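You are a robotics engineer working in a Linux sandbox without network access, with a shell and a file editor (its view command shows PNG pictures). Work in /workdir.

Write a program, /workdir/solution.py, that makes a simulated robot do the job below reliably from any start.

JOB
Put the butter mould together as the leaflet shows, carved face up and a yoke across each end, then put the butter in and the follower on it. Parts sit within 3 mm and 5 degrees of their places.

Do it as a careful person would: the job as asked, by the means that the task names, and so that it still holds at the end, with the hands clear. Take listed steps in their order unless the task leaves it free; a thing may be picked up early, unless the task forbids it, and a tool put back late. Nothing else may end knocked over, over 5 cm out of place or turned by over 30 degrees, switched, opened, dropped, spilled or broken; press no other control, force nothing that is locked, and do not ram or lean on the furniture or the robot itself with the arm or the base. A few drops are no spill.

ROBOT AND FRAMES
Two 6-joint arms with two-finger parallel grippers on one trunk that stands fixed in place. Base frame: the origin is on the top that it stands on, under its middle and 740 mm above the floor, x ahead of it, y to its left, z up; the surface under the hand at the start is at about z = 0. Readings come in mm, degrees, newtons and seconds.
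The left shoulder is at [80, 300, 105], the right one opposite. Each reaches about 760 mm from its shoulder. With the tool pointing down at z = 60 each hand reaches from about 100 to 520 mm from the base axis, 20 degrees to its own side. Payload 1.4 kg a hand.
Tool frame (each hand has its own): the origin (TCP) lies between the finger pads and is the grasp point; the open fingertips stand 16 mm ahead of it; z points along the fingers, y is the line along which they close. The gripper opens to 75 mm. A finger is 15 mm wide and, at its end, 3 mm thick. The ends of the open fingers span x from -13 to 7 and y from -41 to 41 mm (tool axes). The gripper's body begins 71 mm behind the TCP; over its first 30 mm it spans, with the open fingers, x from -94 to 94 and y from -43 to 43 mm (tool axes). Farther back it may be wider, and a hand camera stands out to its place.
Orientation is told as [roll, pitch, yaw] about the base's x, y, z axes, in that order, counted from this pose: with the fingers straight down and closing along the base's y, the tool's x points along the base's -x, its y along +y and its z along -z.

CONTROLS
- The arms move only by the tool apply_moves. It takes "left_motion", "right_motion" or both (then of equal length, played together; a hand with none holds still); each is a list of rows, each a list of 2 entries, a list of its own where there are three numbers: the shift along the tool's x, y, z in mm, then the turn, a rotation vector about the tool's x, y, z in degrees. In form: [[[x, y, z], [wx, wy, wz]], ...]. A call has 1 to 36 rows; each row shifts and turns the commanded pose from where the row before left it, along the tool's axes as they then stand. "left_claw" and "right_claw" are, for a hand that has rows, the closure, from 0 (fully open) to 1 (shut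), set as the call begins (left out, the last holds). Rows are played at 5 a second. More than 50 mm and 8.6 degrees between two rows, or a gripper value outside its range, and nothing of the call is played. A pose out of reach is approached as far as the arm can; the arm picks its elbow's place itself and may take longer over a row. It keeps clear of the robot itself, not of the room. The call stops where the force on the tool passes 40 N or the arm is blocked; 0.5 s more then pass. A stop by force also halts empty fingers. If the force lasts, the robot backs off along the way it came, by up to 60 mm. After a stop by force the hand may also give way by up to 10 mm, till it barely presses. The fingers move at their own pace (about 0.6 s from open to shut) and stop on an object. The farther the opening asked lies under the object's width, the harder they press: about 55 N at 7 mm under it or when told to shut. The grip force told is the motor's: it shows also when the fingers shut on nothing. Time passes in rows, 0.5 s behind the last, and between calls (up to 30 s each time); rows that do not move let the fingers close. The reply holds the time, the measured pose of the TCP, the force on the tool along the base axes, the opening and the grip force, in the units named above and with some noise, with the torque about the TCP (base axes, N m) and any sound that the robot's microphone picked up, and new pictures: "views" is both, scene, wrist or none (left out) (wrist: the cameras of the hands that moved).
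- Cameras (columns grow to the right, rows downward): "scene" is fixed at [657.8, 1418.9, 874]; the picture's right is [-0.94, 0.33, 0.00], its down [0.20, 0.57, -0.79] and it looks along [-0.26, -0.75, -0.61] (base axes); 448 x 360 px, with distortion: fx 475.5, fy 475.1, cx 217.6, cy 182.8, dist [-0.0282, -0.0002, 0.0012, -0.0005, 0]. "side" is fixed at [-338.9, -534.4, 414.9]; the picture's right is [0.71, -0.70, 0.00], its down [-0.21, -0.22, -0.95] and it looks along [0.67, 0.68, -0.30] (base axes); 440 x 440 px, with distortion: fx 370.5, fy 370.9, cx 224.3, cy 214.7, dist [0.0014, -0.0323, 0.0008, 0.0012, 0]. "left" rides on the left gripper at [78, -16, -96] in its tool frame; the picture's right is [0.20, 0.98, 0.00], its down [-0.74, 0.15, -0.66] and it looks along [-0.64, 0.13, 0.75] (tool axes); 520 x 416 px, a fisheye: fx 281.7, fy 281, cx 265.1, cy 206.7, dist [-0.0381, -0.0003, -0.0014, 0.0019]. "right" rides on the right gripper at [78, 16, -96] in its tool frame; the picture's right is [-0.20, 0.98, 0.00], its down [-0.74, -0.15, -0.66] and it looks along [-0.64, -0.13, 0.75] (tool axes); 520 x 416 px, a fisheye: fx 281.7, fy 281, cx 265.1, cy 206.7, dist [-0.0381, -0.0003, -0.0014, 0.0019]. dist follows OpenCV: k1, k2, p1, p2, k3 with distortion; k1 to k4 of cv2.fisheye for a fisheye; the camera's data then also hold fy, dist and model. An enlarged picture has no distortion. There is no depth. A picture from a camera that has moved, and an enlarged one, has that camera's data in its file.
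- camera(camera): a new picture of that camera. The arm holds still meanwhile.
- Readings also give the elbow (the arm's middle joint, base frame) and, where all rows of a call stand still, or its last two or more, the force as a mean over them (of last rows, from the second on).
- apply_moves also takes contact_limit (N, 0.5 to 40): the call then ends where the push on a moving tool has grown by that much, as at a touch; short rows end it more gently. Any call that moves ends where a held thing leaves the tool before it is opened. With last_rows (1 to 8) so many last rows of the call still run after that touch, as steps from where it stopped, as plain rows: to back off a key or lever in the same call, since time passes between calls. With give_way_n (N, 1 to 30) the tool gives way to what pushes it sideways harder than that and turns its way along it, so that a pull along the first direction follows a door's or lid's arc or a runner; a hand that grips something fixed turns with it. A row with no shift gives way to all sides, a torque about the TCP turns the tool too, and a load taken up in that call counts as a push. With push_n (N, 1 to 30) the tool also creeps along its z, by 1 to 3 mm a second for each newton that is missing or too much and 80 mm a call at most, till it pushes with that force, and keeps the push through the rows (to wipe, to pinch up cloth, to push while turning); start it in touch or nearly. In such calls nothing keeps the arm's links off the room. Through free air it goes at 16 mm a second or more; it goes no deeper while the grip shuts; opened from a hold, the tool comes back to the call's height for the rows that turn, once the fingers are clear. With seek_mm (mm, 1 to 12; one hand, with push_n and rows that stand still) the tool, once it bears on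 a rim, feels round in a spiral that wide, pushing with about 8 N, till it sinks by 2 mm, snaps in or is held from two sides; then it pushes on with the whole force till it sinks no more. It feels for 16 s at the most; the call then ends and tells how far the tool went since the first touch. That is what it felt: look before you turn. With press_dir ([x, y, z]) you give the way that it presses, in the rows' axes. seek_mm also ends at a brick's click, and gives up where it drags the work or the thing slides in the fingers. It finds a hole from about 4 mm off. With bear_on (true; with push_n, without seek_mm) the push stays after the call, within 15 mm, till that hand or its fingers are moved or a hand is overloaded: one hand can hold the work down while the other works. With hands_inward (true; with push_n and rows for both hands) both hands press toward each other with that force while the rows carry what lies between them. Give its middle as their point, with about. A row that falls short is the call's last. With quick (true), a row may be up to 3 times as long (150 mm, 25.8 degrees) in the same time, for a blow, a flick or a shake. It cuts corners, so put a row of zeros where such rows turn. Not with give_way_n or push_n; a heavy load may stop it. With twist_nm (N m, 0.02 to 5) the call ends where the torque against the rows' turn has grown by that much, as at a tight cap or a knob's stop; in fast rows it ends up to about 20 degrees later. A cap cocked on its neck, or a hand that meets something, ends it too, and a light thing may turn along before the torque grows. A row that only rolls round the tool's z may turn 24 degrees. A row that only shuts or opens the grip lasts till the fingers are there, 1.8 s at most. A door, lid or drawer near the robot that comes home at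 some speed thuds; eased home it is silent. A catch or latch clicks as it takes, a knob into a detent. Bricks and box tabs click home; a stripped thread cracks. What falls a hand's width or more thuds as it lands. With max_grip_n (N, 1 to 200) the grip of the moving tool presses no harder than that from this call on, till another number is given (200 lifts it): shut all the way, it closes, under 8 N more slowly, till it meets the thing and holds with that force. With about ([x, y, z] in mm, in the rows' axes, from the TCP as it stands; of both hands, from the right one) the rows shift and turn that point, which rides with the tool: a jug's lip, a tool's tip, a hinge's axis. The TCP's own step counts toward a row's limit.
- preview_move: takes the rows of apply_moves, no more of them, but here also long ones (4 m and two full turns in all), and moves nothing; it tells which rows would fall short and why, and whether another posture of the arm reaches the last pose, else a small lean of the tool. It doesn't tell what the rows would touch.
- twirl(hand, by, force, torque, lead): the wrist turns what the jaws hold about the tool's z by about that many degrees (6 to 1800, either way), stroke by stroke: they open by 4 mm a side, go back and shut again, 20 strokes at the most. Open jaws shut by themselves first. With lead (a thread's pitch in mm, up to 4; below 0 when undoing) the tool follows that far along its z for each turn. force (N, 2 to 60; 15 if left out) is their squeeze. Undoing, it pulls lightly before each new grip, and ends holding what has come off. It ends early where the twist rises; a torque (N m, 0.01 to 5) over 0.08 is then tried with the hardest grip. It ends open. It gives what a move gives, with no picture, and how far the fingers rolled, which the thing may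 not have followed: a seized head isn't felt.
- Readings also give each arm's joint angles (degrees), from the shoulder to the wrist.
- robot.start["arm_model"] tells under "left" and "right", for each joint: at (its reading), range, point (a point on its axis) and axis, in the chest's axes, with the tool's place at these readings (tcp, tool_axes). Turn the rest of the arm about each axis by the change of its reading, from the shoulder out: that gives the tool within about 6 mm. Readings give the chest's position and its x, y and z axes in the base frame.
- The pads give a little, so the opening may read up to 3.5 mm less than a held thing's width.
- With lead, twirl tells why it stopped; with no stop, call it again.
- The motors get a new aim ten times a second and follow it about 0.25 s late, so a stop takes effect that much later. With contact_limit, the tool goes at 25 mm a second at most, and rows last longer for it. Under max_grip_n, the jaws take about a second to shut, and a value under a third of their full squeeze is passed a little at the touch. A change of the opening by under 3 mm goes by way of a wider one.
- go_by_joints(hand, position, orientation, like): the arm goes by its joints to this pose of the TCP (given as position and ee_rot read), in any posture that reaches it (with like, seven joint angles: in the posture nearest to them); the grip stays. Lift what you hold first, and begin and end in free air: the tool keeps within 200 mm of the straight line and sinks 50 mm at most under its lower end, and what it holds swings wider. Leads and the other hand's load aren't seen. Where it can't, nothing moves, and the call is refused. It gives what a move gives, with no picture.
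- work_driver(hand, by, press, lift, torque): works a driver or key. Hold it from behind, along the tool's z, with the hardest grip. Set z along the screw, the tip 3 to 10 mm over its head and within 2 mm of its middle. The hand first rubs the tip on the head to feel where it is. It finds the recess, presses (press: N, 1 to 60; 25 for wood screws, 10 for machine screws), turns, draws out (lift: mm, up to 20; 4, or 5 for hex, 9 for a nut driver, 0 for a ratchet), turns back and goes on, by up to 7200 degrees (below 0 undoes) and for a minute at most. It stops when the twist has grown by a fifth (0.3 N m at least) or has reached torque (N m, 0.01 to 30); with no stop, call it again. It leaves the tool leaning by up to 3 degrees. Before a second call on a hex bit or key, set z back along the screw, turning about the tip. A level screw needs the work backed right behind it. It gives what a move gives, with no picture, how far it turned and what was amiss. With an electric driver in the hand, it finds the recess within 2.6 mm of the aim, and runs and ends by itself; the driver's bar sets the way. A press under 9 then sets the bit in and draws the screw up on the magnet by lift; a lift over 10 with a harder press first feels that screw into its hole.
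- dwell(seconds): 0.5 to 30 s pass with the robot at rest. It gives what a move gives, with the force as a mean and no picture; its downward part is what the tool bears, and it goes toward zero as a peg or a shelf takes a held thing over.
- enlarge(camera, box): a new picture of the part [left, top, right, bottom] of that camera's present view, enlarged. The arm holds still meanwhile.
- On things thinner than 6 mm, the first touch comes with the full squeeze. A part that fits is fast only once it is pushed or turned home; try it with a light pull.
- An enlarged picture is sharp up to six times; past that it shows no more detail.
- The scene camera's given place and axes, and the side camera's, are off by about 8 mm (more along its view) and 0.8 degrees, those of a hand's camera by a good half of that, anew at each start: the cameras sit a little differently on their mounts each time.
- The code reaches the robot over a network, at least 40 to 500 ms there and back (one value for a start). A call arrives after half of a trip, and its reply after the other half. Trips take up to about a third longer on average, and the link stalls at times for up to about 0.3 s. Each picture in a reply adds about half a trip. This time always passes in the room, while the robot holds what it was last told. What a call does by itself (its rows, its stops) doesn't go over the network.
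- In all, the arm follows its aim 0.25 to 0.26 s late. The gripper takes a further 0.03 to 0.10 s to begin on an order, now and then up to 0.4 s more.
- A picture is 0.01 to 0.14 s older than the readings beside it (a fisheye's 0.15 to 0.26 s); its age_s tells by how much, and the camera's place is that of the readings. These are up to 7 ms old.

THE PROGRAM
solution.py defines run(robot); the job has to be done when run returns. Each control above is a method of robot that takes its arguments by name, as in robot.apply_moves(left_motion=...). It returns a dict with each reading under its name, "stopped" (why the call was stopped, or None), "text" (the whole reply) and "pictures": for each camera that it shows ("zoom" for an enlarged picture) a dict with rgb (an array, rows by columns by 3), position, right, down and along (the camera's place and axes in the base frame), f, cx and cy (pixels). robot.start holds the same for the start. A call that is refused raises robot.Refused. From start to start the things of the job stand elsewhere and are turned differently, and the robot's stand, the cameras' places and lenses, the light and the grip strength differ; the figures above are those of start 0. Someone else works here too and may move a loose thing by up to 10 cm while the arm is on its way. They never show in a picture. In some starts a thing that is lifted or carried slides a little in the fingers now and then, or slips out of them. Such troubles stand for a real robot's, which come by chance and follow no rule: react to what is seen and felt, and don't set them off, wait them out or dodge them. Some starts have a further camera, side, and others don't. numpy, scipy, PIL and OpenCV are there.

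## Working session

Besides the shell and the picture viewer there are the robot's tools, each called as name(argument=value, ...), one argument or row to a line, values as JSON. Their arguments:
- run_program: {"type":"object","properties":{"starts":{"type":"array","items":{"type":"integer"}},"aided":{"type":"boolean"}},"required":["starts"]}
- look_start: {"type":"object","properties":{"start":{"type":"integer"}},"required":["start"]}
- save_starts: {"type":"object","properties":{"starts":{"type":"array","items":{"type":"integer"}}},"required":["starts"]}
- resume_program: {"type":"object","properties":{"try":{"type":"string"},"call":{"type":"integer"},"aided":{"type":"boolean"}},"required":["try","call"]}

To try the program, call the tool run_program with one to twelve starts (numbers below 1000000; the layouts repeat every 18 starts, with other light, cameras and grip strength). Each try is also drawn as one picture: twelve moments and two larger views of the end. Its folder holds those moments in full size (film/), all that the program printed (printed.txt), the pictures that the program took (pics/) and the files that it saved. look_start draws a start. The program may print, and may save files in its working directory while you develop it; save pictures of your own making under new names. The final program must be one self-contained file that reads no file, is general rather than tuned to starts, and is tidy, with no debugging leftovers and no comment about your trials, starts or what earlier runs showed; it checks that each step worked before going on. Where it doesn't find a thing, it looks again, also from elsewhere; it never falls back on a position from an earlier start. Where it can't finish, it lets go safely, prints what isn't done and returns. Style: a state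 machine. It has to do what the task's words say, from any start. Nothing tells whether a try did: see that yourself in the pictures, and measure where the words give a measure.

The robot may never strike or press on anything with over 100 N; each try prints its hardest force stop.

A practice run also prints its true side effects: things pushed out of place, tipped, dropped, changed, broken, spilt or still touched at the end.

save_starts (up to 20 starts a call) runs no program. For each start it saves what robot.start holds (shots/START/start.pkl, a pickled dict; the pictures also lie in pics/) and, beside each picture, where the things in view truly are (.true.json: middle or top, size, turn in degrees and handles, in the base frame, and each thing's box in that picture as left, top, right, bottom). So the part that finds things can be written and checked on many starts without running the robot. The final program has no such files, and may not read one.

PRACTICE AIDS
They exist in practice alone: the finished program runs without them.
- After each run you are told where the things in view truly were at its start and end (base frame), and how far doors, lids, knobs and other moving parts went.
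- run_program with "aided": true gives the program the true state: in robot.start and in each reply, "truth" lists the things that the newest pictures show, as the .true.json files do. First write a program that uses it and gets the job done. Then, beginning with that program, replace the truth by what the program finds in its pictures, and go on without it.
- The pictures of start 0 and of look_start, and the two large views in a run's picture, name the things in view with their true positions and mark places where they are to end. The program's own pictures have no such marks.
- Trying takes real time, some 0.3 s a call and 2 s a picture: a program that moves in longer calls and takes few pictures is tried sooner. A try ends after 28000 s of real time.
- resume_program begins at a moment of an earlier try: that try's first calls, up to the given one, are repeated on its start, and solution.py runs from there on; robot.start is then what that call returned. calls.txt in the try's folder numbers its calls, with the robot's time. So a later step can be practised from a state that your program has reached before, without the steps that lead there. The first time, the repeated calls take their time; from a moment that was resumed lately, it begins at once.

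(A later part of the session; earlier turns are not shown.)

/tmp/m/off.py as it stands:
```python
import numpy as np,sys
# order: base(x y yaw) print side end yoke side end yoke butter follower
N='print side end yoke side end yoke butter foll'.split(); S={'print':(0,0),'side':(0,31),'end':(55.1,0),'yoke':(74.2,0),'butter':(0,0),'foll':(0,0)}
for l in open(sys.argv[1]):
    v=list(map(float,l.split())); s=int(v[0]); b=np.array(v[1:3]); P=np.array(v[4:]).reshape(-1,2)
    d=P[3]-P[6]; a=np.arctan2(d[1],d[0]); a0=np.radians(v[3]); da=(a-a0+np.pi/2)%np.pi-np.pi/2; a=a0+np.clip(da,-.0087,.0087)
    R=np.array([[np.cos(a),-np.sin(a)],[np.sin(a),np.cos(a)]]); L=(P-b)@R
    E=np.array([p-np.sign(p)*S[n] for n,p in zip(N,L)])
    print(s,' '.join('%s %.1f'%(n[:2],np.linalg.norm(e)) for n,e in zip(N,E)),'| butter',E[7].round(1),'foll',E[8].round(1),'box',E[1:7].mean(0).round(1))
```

View /tmp/ends029.png

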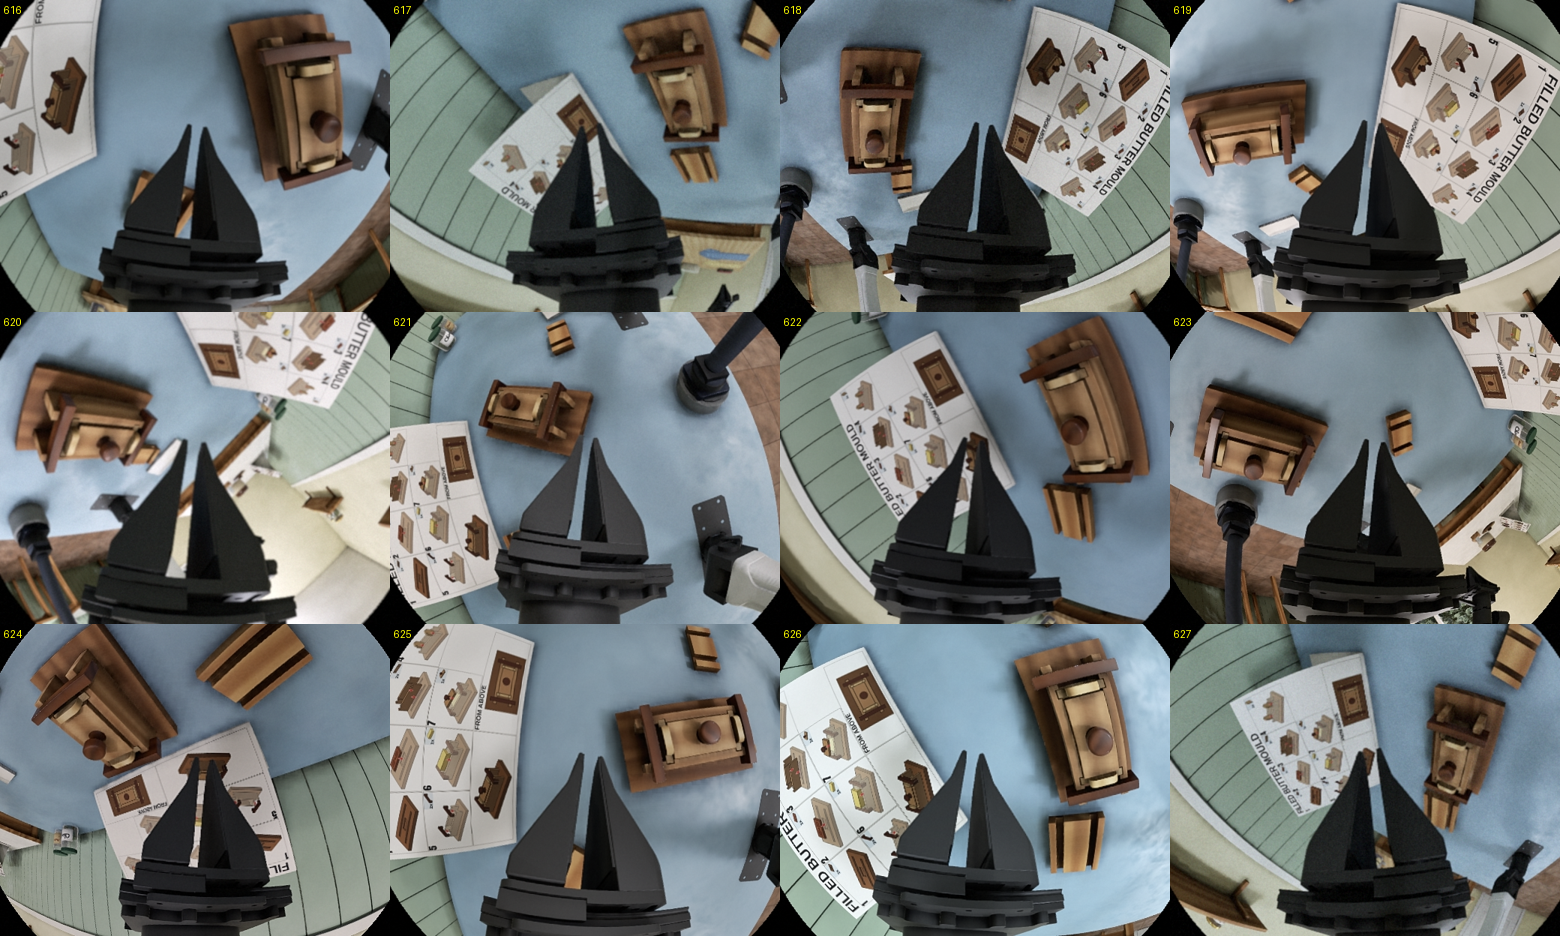

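View /workdir/runs/029_start623/film.png

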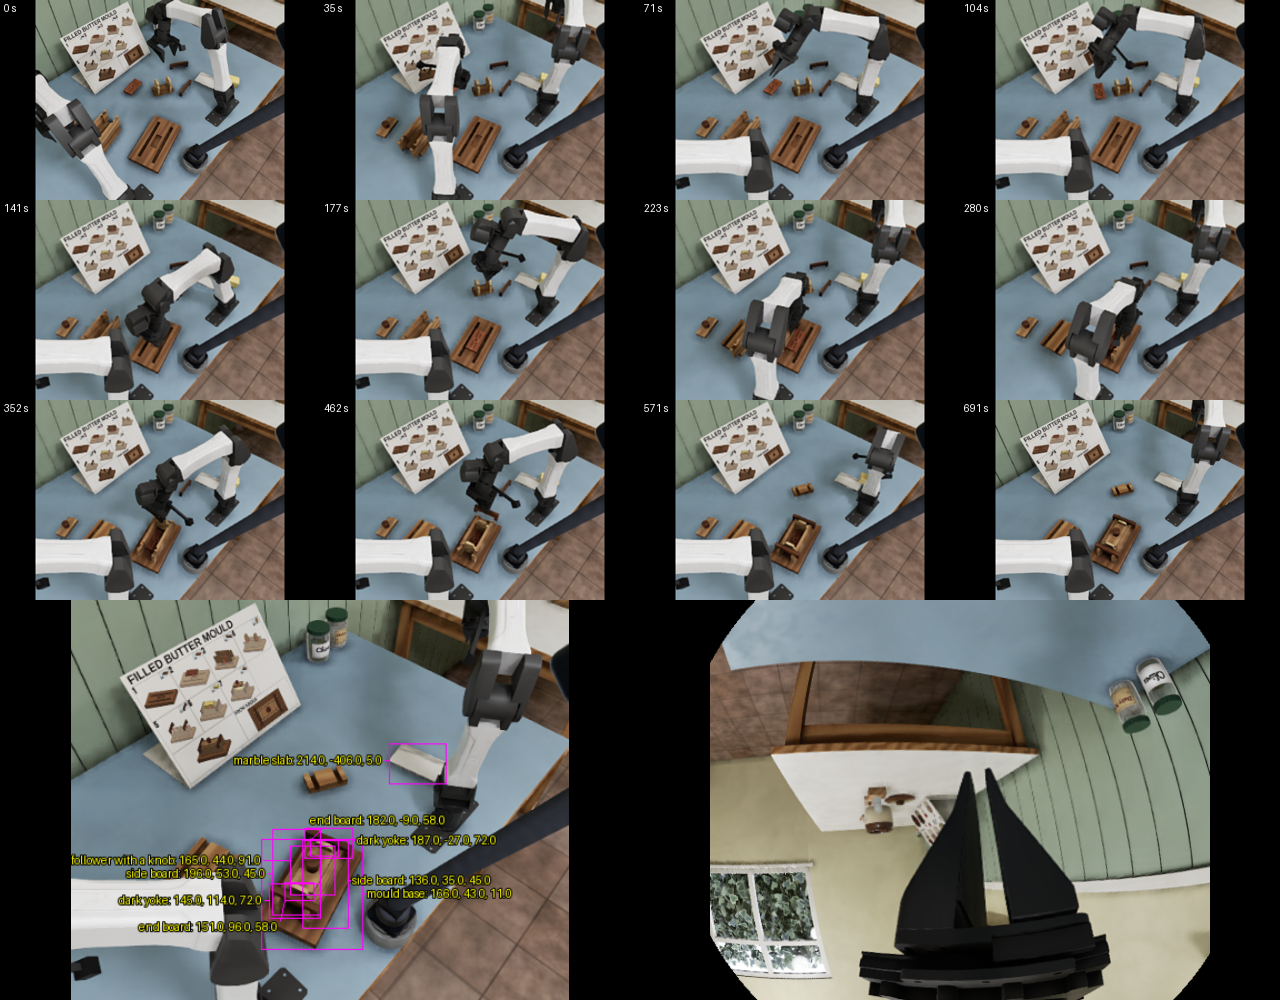

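run_program(
  starts=[628,629,630,631,632,633],
)

```text
start 628: the program ran to its end; ended at 631 s after 284 calls; force stops 0; side effects: none; picture: runs/030_start628/film.png
truly, at the start (base frame, mm): mould base middle [315.0, 50.0, 11.0], turned -90.0 degrees; carved print block middle [149.0, 86.0, 10.0], turned -124.0 degrees; side board middle [412.0, 297.0, 42.0], turned -87.0 degrees; end board middle [206.0, -110.0, 44.0], turned -82.0 degrees; dark yoke middle [438.0, -2.0, 16.0], turned -12.0 degrees; side board middle [348.0, 293.0, 42.0], turned 93.0 degrees; end board middle [197.0, -50.0, 44.0], turned -82.0 degrees; dark yoke middle [461.0, 169.0, 16.0], turned 98.0 degrees; block of cold butter middle [396.0, -290.0, 25.0], turned 136.0 degrees; follower with a knob middle [221.0, 459.0, 21.0], turned 35.0 degrees; side board holder middle [380.0, 295.0, 11.0], turned -87.0 degrees; marble slab middle [439.0, -249.0, 5.0], turned -116.0 degrees; end board holder middle [202.0, -80.0, 11.0], turned -82.0 degrees; leaflet middle [673.0, 59.0, 133.0], turned -99.0 degrees; chives jar middle [733.0, -485.0, 55.0], turned -102.0 degrees
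truly, at the end (base frame, mm): mould base middle [315.0, 52.0, 11.0], turned -90.0 degrees; carved print block middle [315.0, 52.0, 25.0], turned -90.0 degrees; side board middle [346.0, 52.0, 45.0], turned -90.0 degrees; end board middle [315.0, -3.0, 58.0], turned -90.0 degrees; dark yoke middle [315.0, -22.0, 72.0], turned -90.0 degrees; side board middle [284.0, 52.0, 45.0], turned 90.0 degrees; end board middle [315.0, 107.0, 58.0], turned -90.0 degrees; dark yoke middle [315.0, 126.0, 72.0], turned 90.0 degrees; block of cold butter middle [317.0, 50.0, 52.0], turned -90.0 degrees; follower with a knob middle [315.0, 53.0, 91.0], turned -90.0 degrees; side board holder middle [381.0, 295.0, 11.0], turned -87.0 degrees
The mould is together, with the butter and the follower in it.

start 629: the program ran to its end; ended at 809 s after 372 calls; force stops 0; side effects: none; picture: runs/030_start629/film.png
truly, at the start (base frame, mm): mould base middle [324.0, 180.0, 11.0], turned -161.0 degrees; carved print block middle [165.0, 417.0, 10.0], turned 153.0 degrees; side board middle [400.0, 423.0, 42.0], turned -92.0 degrees; end board middle [263.0, -43.0, 44.0], turned -64.0 degrees; dark yoke middle [463.0, -134.0, 16.0], turned -8.0 degrees; side board middle [336.0, 425.0, 42.0], turned 88.0 degrees; end board middle [237.0, 11.0, 44.0], turned -64.0 degrees; dark yoke middle [389.0, 40.0, 16.0], turned 111.0 degrees; block of cold butter middle [147.0, -103.0, 18.0], turned -75.0 degrees; follower with a knob middle [220.0, 556.0, 21.0], turned 99.0 degrees; marble slab middle [315.0, -195.0, 5.0], turned -90.0 degrees; side board holder middle [368.0, 424.0, 11.0], turned -92.0 degrees; end board holder middle [250.0, -16.0, 11.0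], turned -64.0 degrees; chives jar middle [733.0, -385.0, 55.0], turned -102.0 degrees; dairy salt jar middle [745.0, -485.0, 55.0], turned -82.0 degrees; leaflet middle [647.0, 78.0, 133.0], turned -79.0 degrees
truly, at the end (base frame, mm): mould base middle [326.0, 182.0, 11.0], turned -161.0 degrees; carved print block middle [326.0, 182.0, 25.0], turned 19.0 degrees; side board middle [336.0, 152.0, 45.0], turned -161.0 degrees; end board middle [378.0, 199.0, 58.0], turned -161.0 degrees; dark yoke middle [255.0, 157.0, 72.0], turned 19.0 degrees; side board middle [315.0, 211.0, 45.0], turned 19.0 degrees; end board middle [273.0, 164.0, 58.0], turned -161.0 degrees; dark yoke middle [395.0, 206.0, 72.0], turned 19.0 degrees; block of cold butter middle [326.0, 181.0, 52.0], turned 19.0 degrees; follower with a knob middle [324.0, 181.0, 91.0], turned 20.0 degrees; side board holder middle [369.0, 424.0, 11.0], turned -92.0 degrees; marble slab middle [315.0, -195.0, 5.0], turned -90.0 degrees
carry: the left arm was stopped: stopped in row 9 (left hand): the held thing left the tool; the commanded pose is now the measured one
insert: the yoke is not in its seat yet
insert: the yoke did not go in
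The mould is together, with the butter and the follower in it.

start 630: the program ran to its end; ended at 739 s after 363 calls; force stops 0; side effects: none; picture: runs/030_start630/film.png
truly, at the start (base frame, mm): mould base middle [360.0, 342.0, 11.0], turned 41.0 degrees; carved print block middle [60.0, 544.0, 10.0], turned -54.0 degrees; side board middle [429.0, 602.0, 42.0], turned -77.0 degrees; end board middle [195.0, 97.0, 44.0], turned -78.0 degrees; dark yoke middle [472.0, 84.0, 16.0], turned 28.0 degrees; side board middle [367.0, 588.0, 42.0], turned 103.0 degrees; end board middle [182.0, 156.0, 44.0], turned -78.0 degrees; dark yoke middle [371.0, 162.0, 16.0], turned 62.0 degrees; block of cold butter middle [154.0, -6.0, 18.0], turned -11.0 degrees; follower with a knob middle [350.0, 807.0, 21.0], turned 77.0 degrees; leaflet middle [670.0, 227.0, 133.0], turned -84.0 degrees; end board holder middle [189.0, 126.0, 11.0], turned -78.0 degrees; side board holder middle [398.0, 595.0, 11.0], turned -77.0 degrees; marble slab middle [315.0, 5.0, 5.0], turned -90.0 degrees; dairy salt jar middle [745.0, -285.0, 55.0], turned -82.0 degrees; chives jar middle [733.0, -185.0, 55.0], turned -102.0 degrees
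truly, at the end (base frame, mm): mould base middle [360.0, 341.0, 11.0], turned 42.0 degrees; carved print block middle [360.0, 341.0, 25.0], turned -138.0 degrees; side board middle [382.0, 317.0, 45.0], turned -138.0 degrees; end board middle [319.0, 304.0, 58.0], turned -138.0 degrees; dark yoke middle [416.0, 390.0, 72.0], turned 42.0 degrees; side board middle [340.0, 364.0, 45.0], turned 42.0 degrees; end board middle [402.0, 378.0, 58.0], turned -138.0 degrees; dark yoke middle [306.0, 292.0, 72.0], turned 42.0 degrees; block of cold butter middle [360.0, 342.0, 52.0], turned 42.0 degrees; follower with a knob middle [362.0, 341.0, 91.0], turned 42.0 degrees; side board holder middle [398.0, 595.0, 11.0], turned -77.0 degrees
insert: the yoke did not go in
insert: the yoke did not go in
insert: the follower is not in its seat yet
The mould is together, with the butter and the follower in it.

start 631: the program ran to its end; ended at 622 s after 320 calls; force stops 0; side effects: none; picture: runs/030_start631/film.png
truly, at the start (base frame, mm): mould base middle [401.0, 169.0, 11.0], turned -40.0 degrees; carved print block middle [250.0, 466.0, 10.0], turned 16.0 degrees; side board middle [486.0, 426.0, 42.0], turned -68.0 degrees; end board middle [291.0, -55.0, 44.0], turned -130.0 degrees; dark yoke middle [422.0, -204.0, 16.0], turned -157.0 degrees; side board middle [427.0, 402.0, 42.0], turned 112.0 degrees; end board middle [329.0, -9.0, 44.0], turned -130.0 degrees; dark yoke middle [445.0, -62.0, 16.0], turned 105.0 degrees; block of cold butter middle [143.0, -172.0, 18.0], turned 20.0 degrees; follower with a knob middle [187.0, 242.0, 21.0], turned 6.0 degrees; side board holder middle [456.0, 414.0, 11.0], turned -68.0 degrees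; marble slab middle [315.0, -195.0, 5.0], turned -90.0 degrees; end board holder middle [310.0, -32.0, 11.0], turned -130.0 degrees; leaflet middle [688.0, 138.0, 133.0], turned -86.0 degrees; chives jar middle [733.0, -385.0, 55.0], turned -102.0 degrees; dairy salt jar middle [745.0, -485.0, 55.0], turned -82.0 degrees
truly, at the end (base frame, mm): mould base middle [400.0, 165.0, 11.0], turned -40.0 degrees; carved print block middle [399.0, 165.0, 25.0], turned -41.0 degrees; side board middle [379.0, 141.0, 45.0], turned 140.0 degrees; end board middle [441.0, 129.0, 58.0], turned -40.0 degrees; dark yoke middle [456.0, 117.0, 72.0], turned -40.0 degrees; side board middle [420.0, 189.0, 45.0], turned -41.0 degrees; end board middle [358.0, 200.0, 58.0], turned -40.0 degrees; dark yoke middle [343.0, 213.0, 72.0], turned 140.0 degrees; block of cold butter middle [400.0, 165.0, 52.0], turned 140.0 degrees; follower with a knob middle [400.0, 163.0, 91.0], turned -40.0 degrees; side board holder middle [457.0, 414.0, 11.0], turned -68.0 degrees
carry: the side board has slid in the hand
insert: the yoke did not go in
The mould is together, with the butter and the follower in it.

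start 632: the program ran to its end; ended at 579 s after 308 calls; force stops 0; side effects: none; picture: runs/030_start632/film.png
truly, at the start (base frame, mm): mould base middle [318.0, 41.0, 11.0], turned 107.0 degrees; carved print block middle [178.0, 243.0, 10.0], turned -14.0 degrees; side board middle [439.0, 311.0, 42.0], turned -65.0 degrees; end board middle [232.0, -195.0, 44.0], turned -102.0 degrees; dark yoke middle [354.0, -155.0, 16.0], turned 6.0 degrees; side board middle [381.0, 284.0, 42.0], turned 115.0 degrees; end board middle [244.0, -136.0, 44.0], turned -102.0 degrees; dark yoke middle [451.0, 133.0, 16.0], turned 178.0 degrees; block of cold butter middle [452.0, -158.0, 18.0], turned 10.0 degrees; follower with a knob middle [396.0, 496.0, 21.0], turned 11.0 degrees; side board holder middle [410.0, 297.0, 11.0], turned -65.0 degrees; marble slab middle [315.0, -295.0, 5.0], turned -90.0 degrees; end board holder middle [238.0, -166.0, 11.0], turned -102.0 degrees; leaflet middle [658.0, 10.0, 133.0], turned -87.0 degrees; chives jar middle [733.0, -485.0, 55.0], turned -102.0 degrees
truly, at the end (base frame, mm): mould base middle [317.0, 44.0, 11.0], turned 107.0 degrees; carved print block middle [316.0, 43.0, 25.0], turned -73.0 degrees; side board middle [346.0, 53.0, 45.0], turned -73.0 degrees; end board middle [332.0, -8.0, 58.0], turned -73.0 degrees; dark yoke middle [338.0, -26.0, 72.0], turned -73.0 degrees; side board middle [287.0, 35.0, 45.0], turned 107.0 degrees; end board middle [300.0, 97.0, 58.0], turned -73.0 degrees; dark yoke middle [295.0, 115.0, 72.0], turned -73.0 degrees; block of cold butter middle [315.0, 43.0, 52.0], turned 107.0 degrees; follower with a knob middle [317.0, 45.0, 91.0], turned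 -73.0 degrees; marble slab middle [315.0, -295.0, 5.0], turned -90.0 degrees; side board holder middle [410.0, 298.0, 11.0], turned -65.0 degrees
carry: the butter is not in the hand as it should be
carry: the butter has slid in the hand
The mould is together, with the butter and the follower in it.

start 633: the program ran to its end; ended at 708 s after 334 calls; force stops 0; side effects: none; picture: runs/030_start633/film.png
truly, at the start (base frame, mm): mould base middle [181.0, 517.0, 11.0], turned 71.0 degrees; carved print block middle [418.0, 327.0, 10.0], turned -31.0 degrees; side board middle [412.0, 567.0, 42.0], turned -70.0 degrees; end board middle [378.0, 181.0, 44.0], turned -72.0 degrees; dark yoke middle [180.0, 221.0, 16.0], turned 165.0 degrees; side board middle [352.0, 545.0, 42.0], turned 110.0 degrees; end board middle [359.0, 238.0, 44.0], turned -72.0 degrees; dark yoke middle [403.0, 400.0, 16.0], turned 93.0 degrees; block of cold butter middle [393.0, -49.0, 23.0], turned 91.0 degrees; follower with a knob middle [450.0, 753.0, 21.0], turned -42.0 degrees; side board holder middle [382.0, 556.0, 11.0], turned -70.0 degrees; marble slab middle [414.0, 34.0, 5.0], turned -86.0 degrees; dairy salt jar middle [745.0, -285.0, 55.0], turned -82.0 degrees; chives jar middle [733.0, -185.0, 55.0], turned -102.0 degrees; end board holder middle [369.0, 209.0, 11.0], turned -72.0 degrees
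truly, at the end (base frame, mm): mould base middle [179.0, 513.0, 11.0], turned 72.0 degrees; carved print block middle [180.0, 513.0, 25.0], turned 72.0 degrees; side board middle [150.0, 523.0, 45.0], turned 72.0 degrees; end board middle [163.0, 461.0, 58.0], turned -108.0 degrees; dark yoke middle [202.0, 584.0, 72.0], turned 72.0 degrees; side board middle [209.0, 504.0, 45.0], turned -108.0 degrees; end board middle [197.0, 566.0, 58.0], turned -108.0 degrees; dark yoke middle [157.0, 443.0, 72.0], turned 72.0 degrees; block of cold butter middle [181.0, 513.0, 52.0], turned -108.0 degrees; follower with a knob middle [180.0, 514.0, 91.0], turned -108.0 degrees; side board holder middle [383.0, 557.0, 11.0], turned -71.0 degrees
inspect: the yoke does not sit in its place
The mould is together, with the butter and the follower in it.
```

```bash
cd /workdir; md5sum solution.py runs/030_start633/solution.py runs/029_start616/solution.py; cat > /tmp/m/030.txt <<'E'
628 315 52 -90 315 52 346 52 315 -3 315 -22 284 52 315 107 315 126 317 50 315 53
629 326 182 -161 326 182 336 152 378 199 255 157 315 211 273 164 395 206 326 181 324 181
630 360 341 42 360 341 382 317 319 304 416 390 340 364 402 378 306 292 360 342 362 341
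631 400 165 -40 399 165 379 141 441 129 456 117 420 189 358 200 343 213 400 165 400 163
632 317 44 107 316 43 346 53 332 -8 338 -26 287 35 300 97 295 115 315 43 317 45
633 179 513 72 180 513 150 523 163 461 202 584 209 504 197 566 157 443 181 513 180 514
E
python3 /tmp/m/off.py /tmp/m/030.txt | cut -d'|' -f1; for k in "left the tool" "slid in the hand\|not in the hand as" "did not go in\|not in its seat\|does not sit\|missed a dado"; do echo "$k: $(grep -l "$k" runs/029_*/printed.txt runs/030_*/printed.txt | sed 's/.*start//;s/\/.*//' | tr '\n' ' ')"; done; python3 - <<'E'
from PIL import Image, ImageDraw
import glob
tiles=[]
for s in range(628,634):
    ps=sorted(glob.glob(f'/workdir/runs/030_start{s}/pics/*.png'))
    im=Image.open(ps[-1]).convert('RGB').resize((390,312)); ImageDraw.Draw(im).text((4,4),str(s),fill='yellow'); tiles.append(im)
M=Image.new('RGB',(390*3,312*2))
for i,t in enumerate(tiles): M.paste(t,(390*(i%3),312*(i//3)))
M.save('/tmp/ends030.png')
E
```

```text
1e527e4b445d1c8ff0a78700fa9fbcc9  solution.py
1e527e4b445d1c8ff0a78700fa9fbcc9  runs/030_start633/solution.py
1e527e4b445d1c8ff0a78700fa9fbcc9  runs/029_start616/solution.py
628 pr 0.0 si 0.0 en 0.1 yo 0.2 si 0.0 en 0.1 yo 0.2 bu 2.8 fo 1.0 
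629 pr 0.0 si 0.8 en 1.2 yo 1.1 si 0.8 en 1.0 yo 1.2 bu 1.0 fo 2.2 
630 pr 0.0 si 1.6 en 0.4 yo 0.7 si 0.6 en 0.9 yo 1.4 bu 1.0 fo 2.0 
631 pr 1.0 si 1.0 en 1.0 yo 0.5 si 0.4 en 0.7 yo 0.5 bu 0.0 fo 2.0 
632 pr 1.4 si 0.7 en 1.3 yo 1.2 si 0.4 en 1.0 yo 0.4 bu 2.2 fo 1.0 
633 pr 1.0 si 0.8 en 0.9 yo 0.5 si 0.6 en 1.3 yo 0.9 bu 2.0 fo 1.4 
left the tool: 623 629 
slid in the hand\|not in the hand as: 620 622 624 631 632 
did not go in\|not in its seat\|does not sit\|missed a dado: 618 624 625 629 630 631 633 
```

View /tmp/ends030.png

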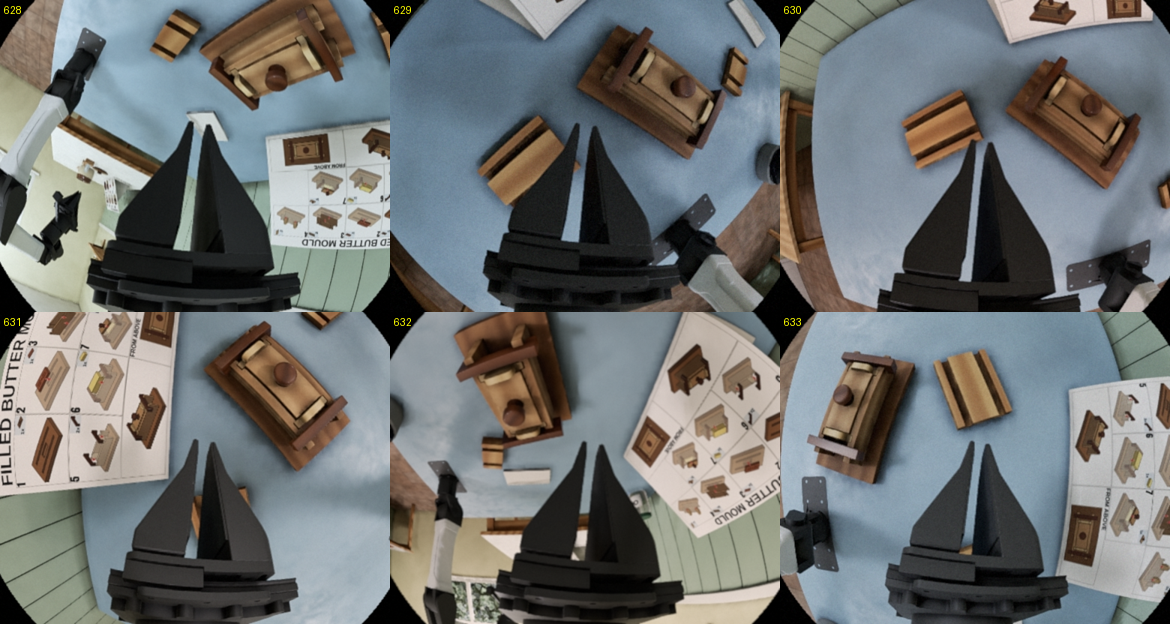

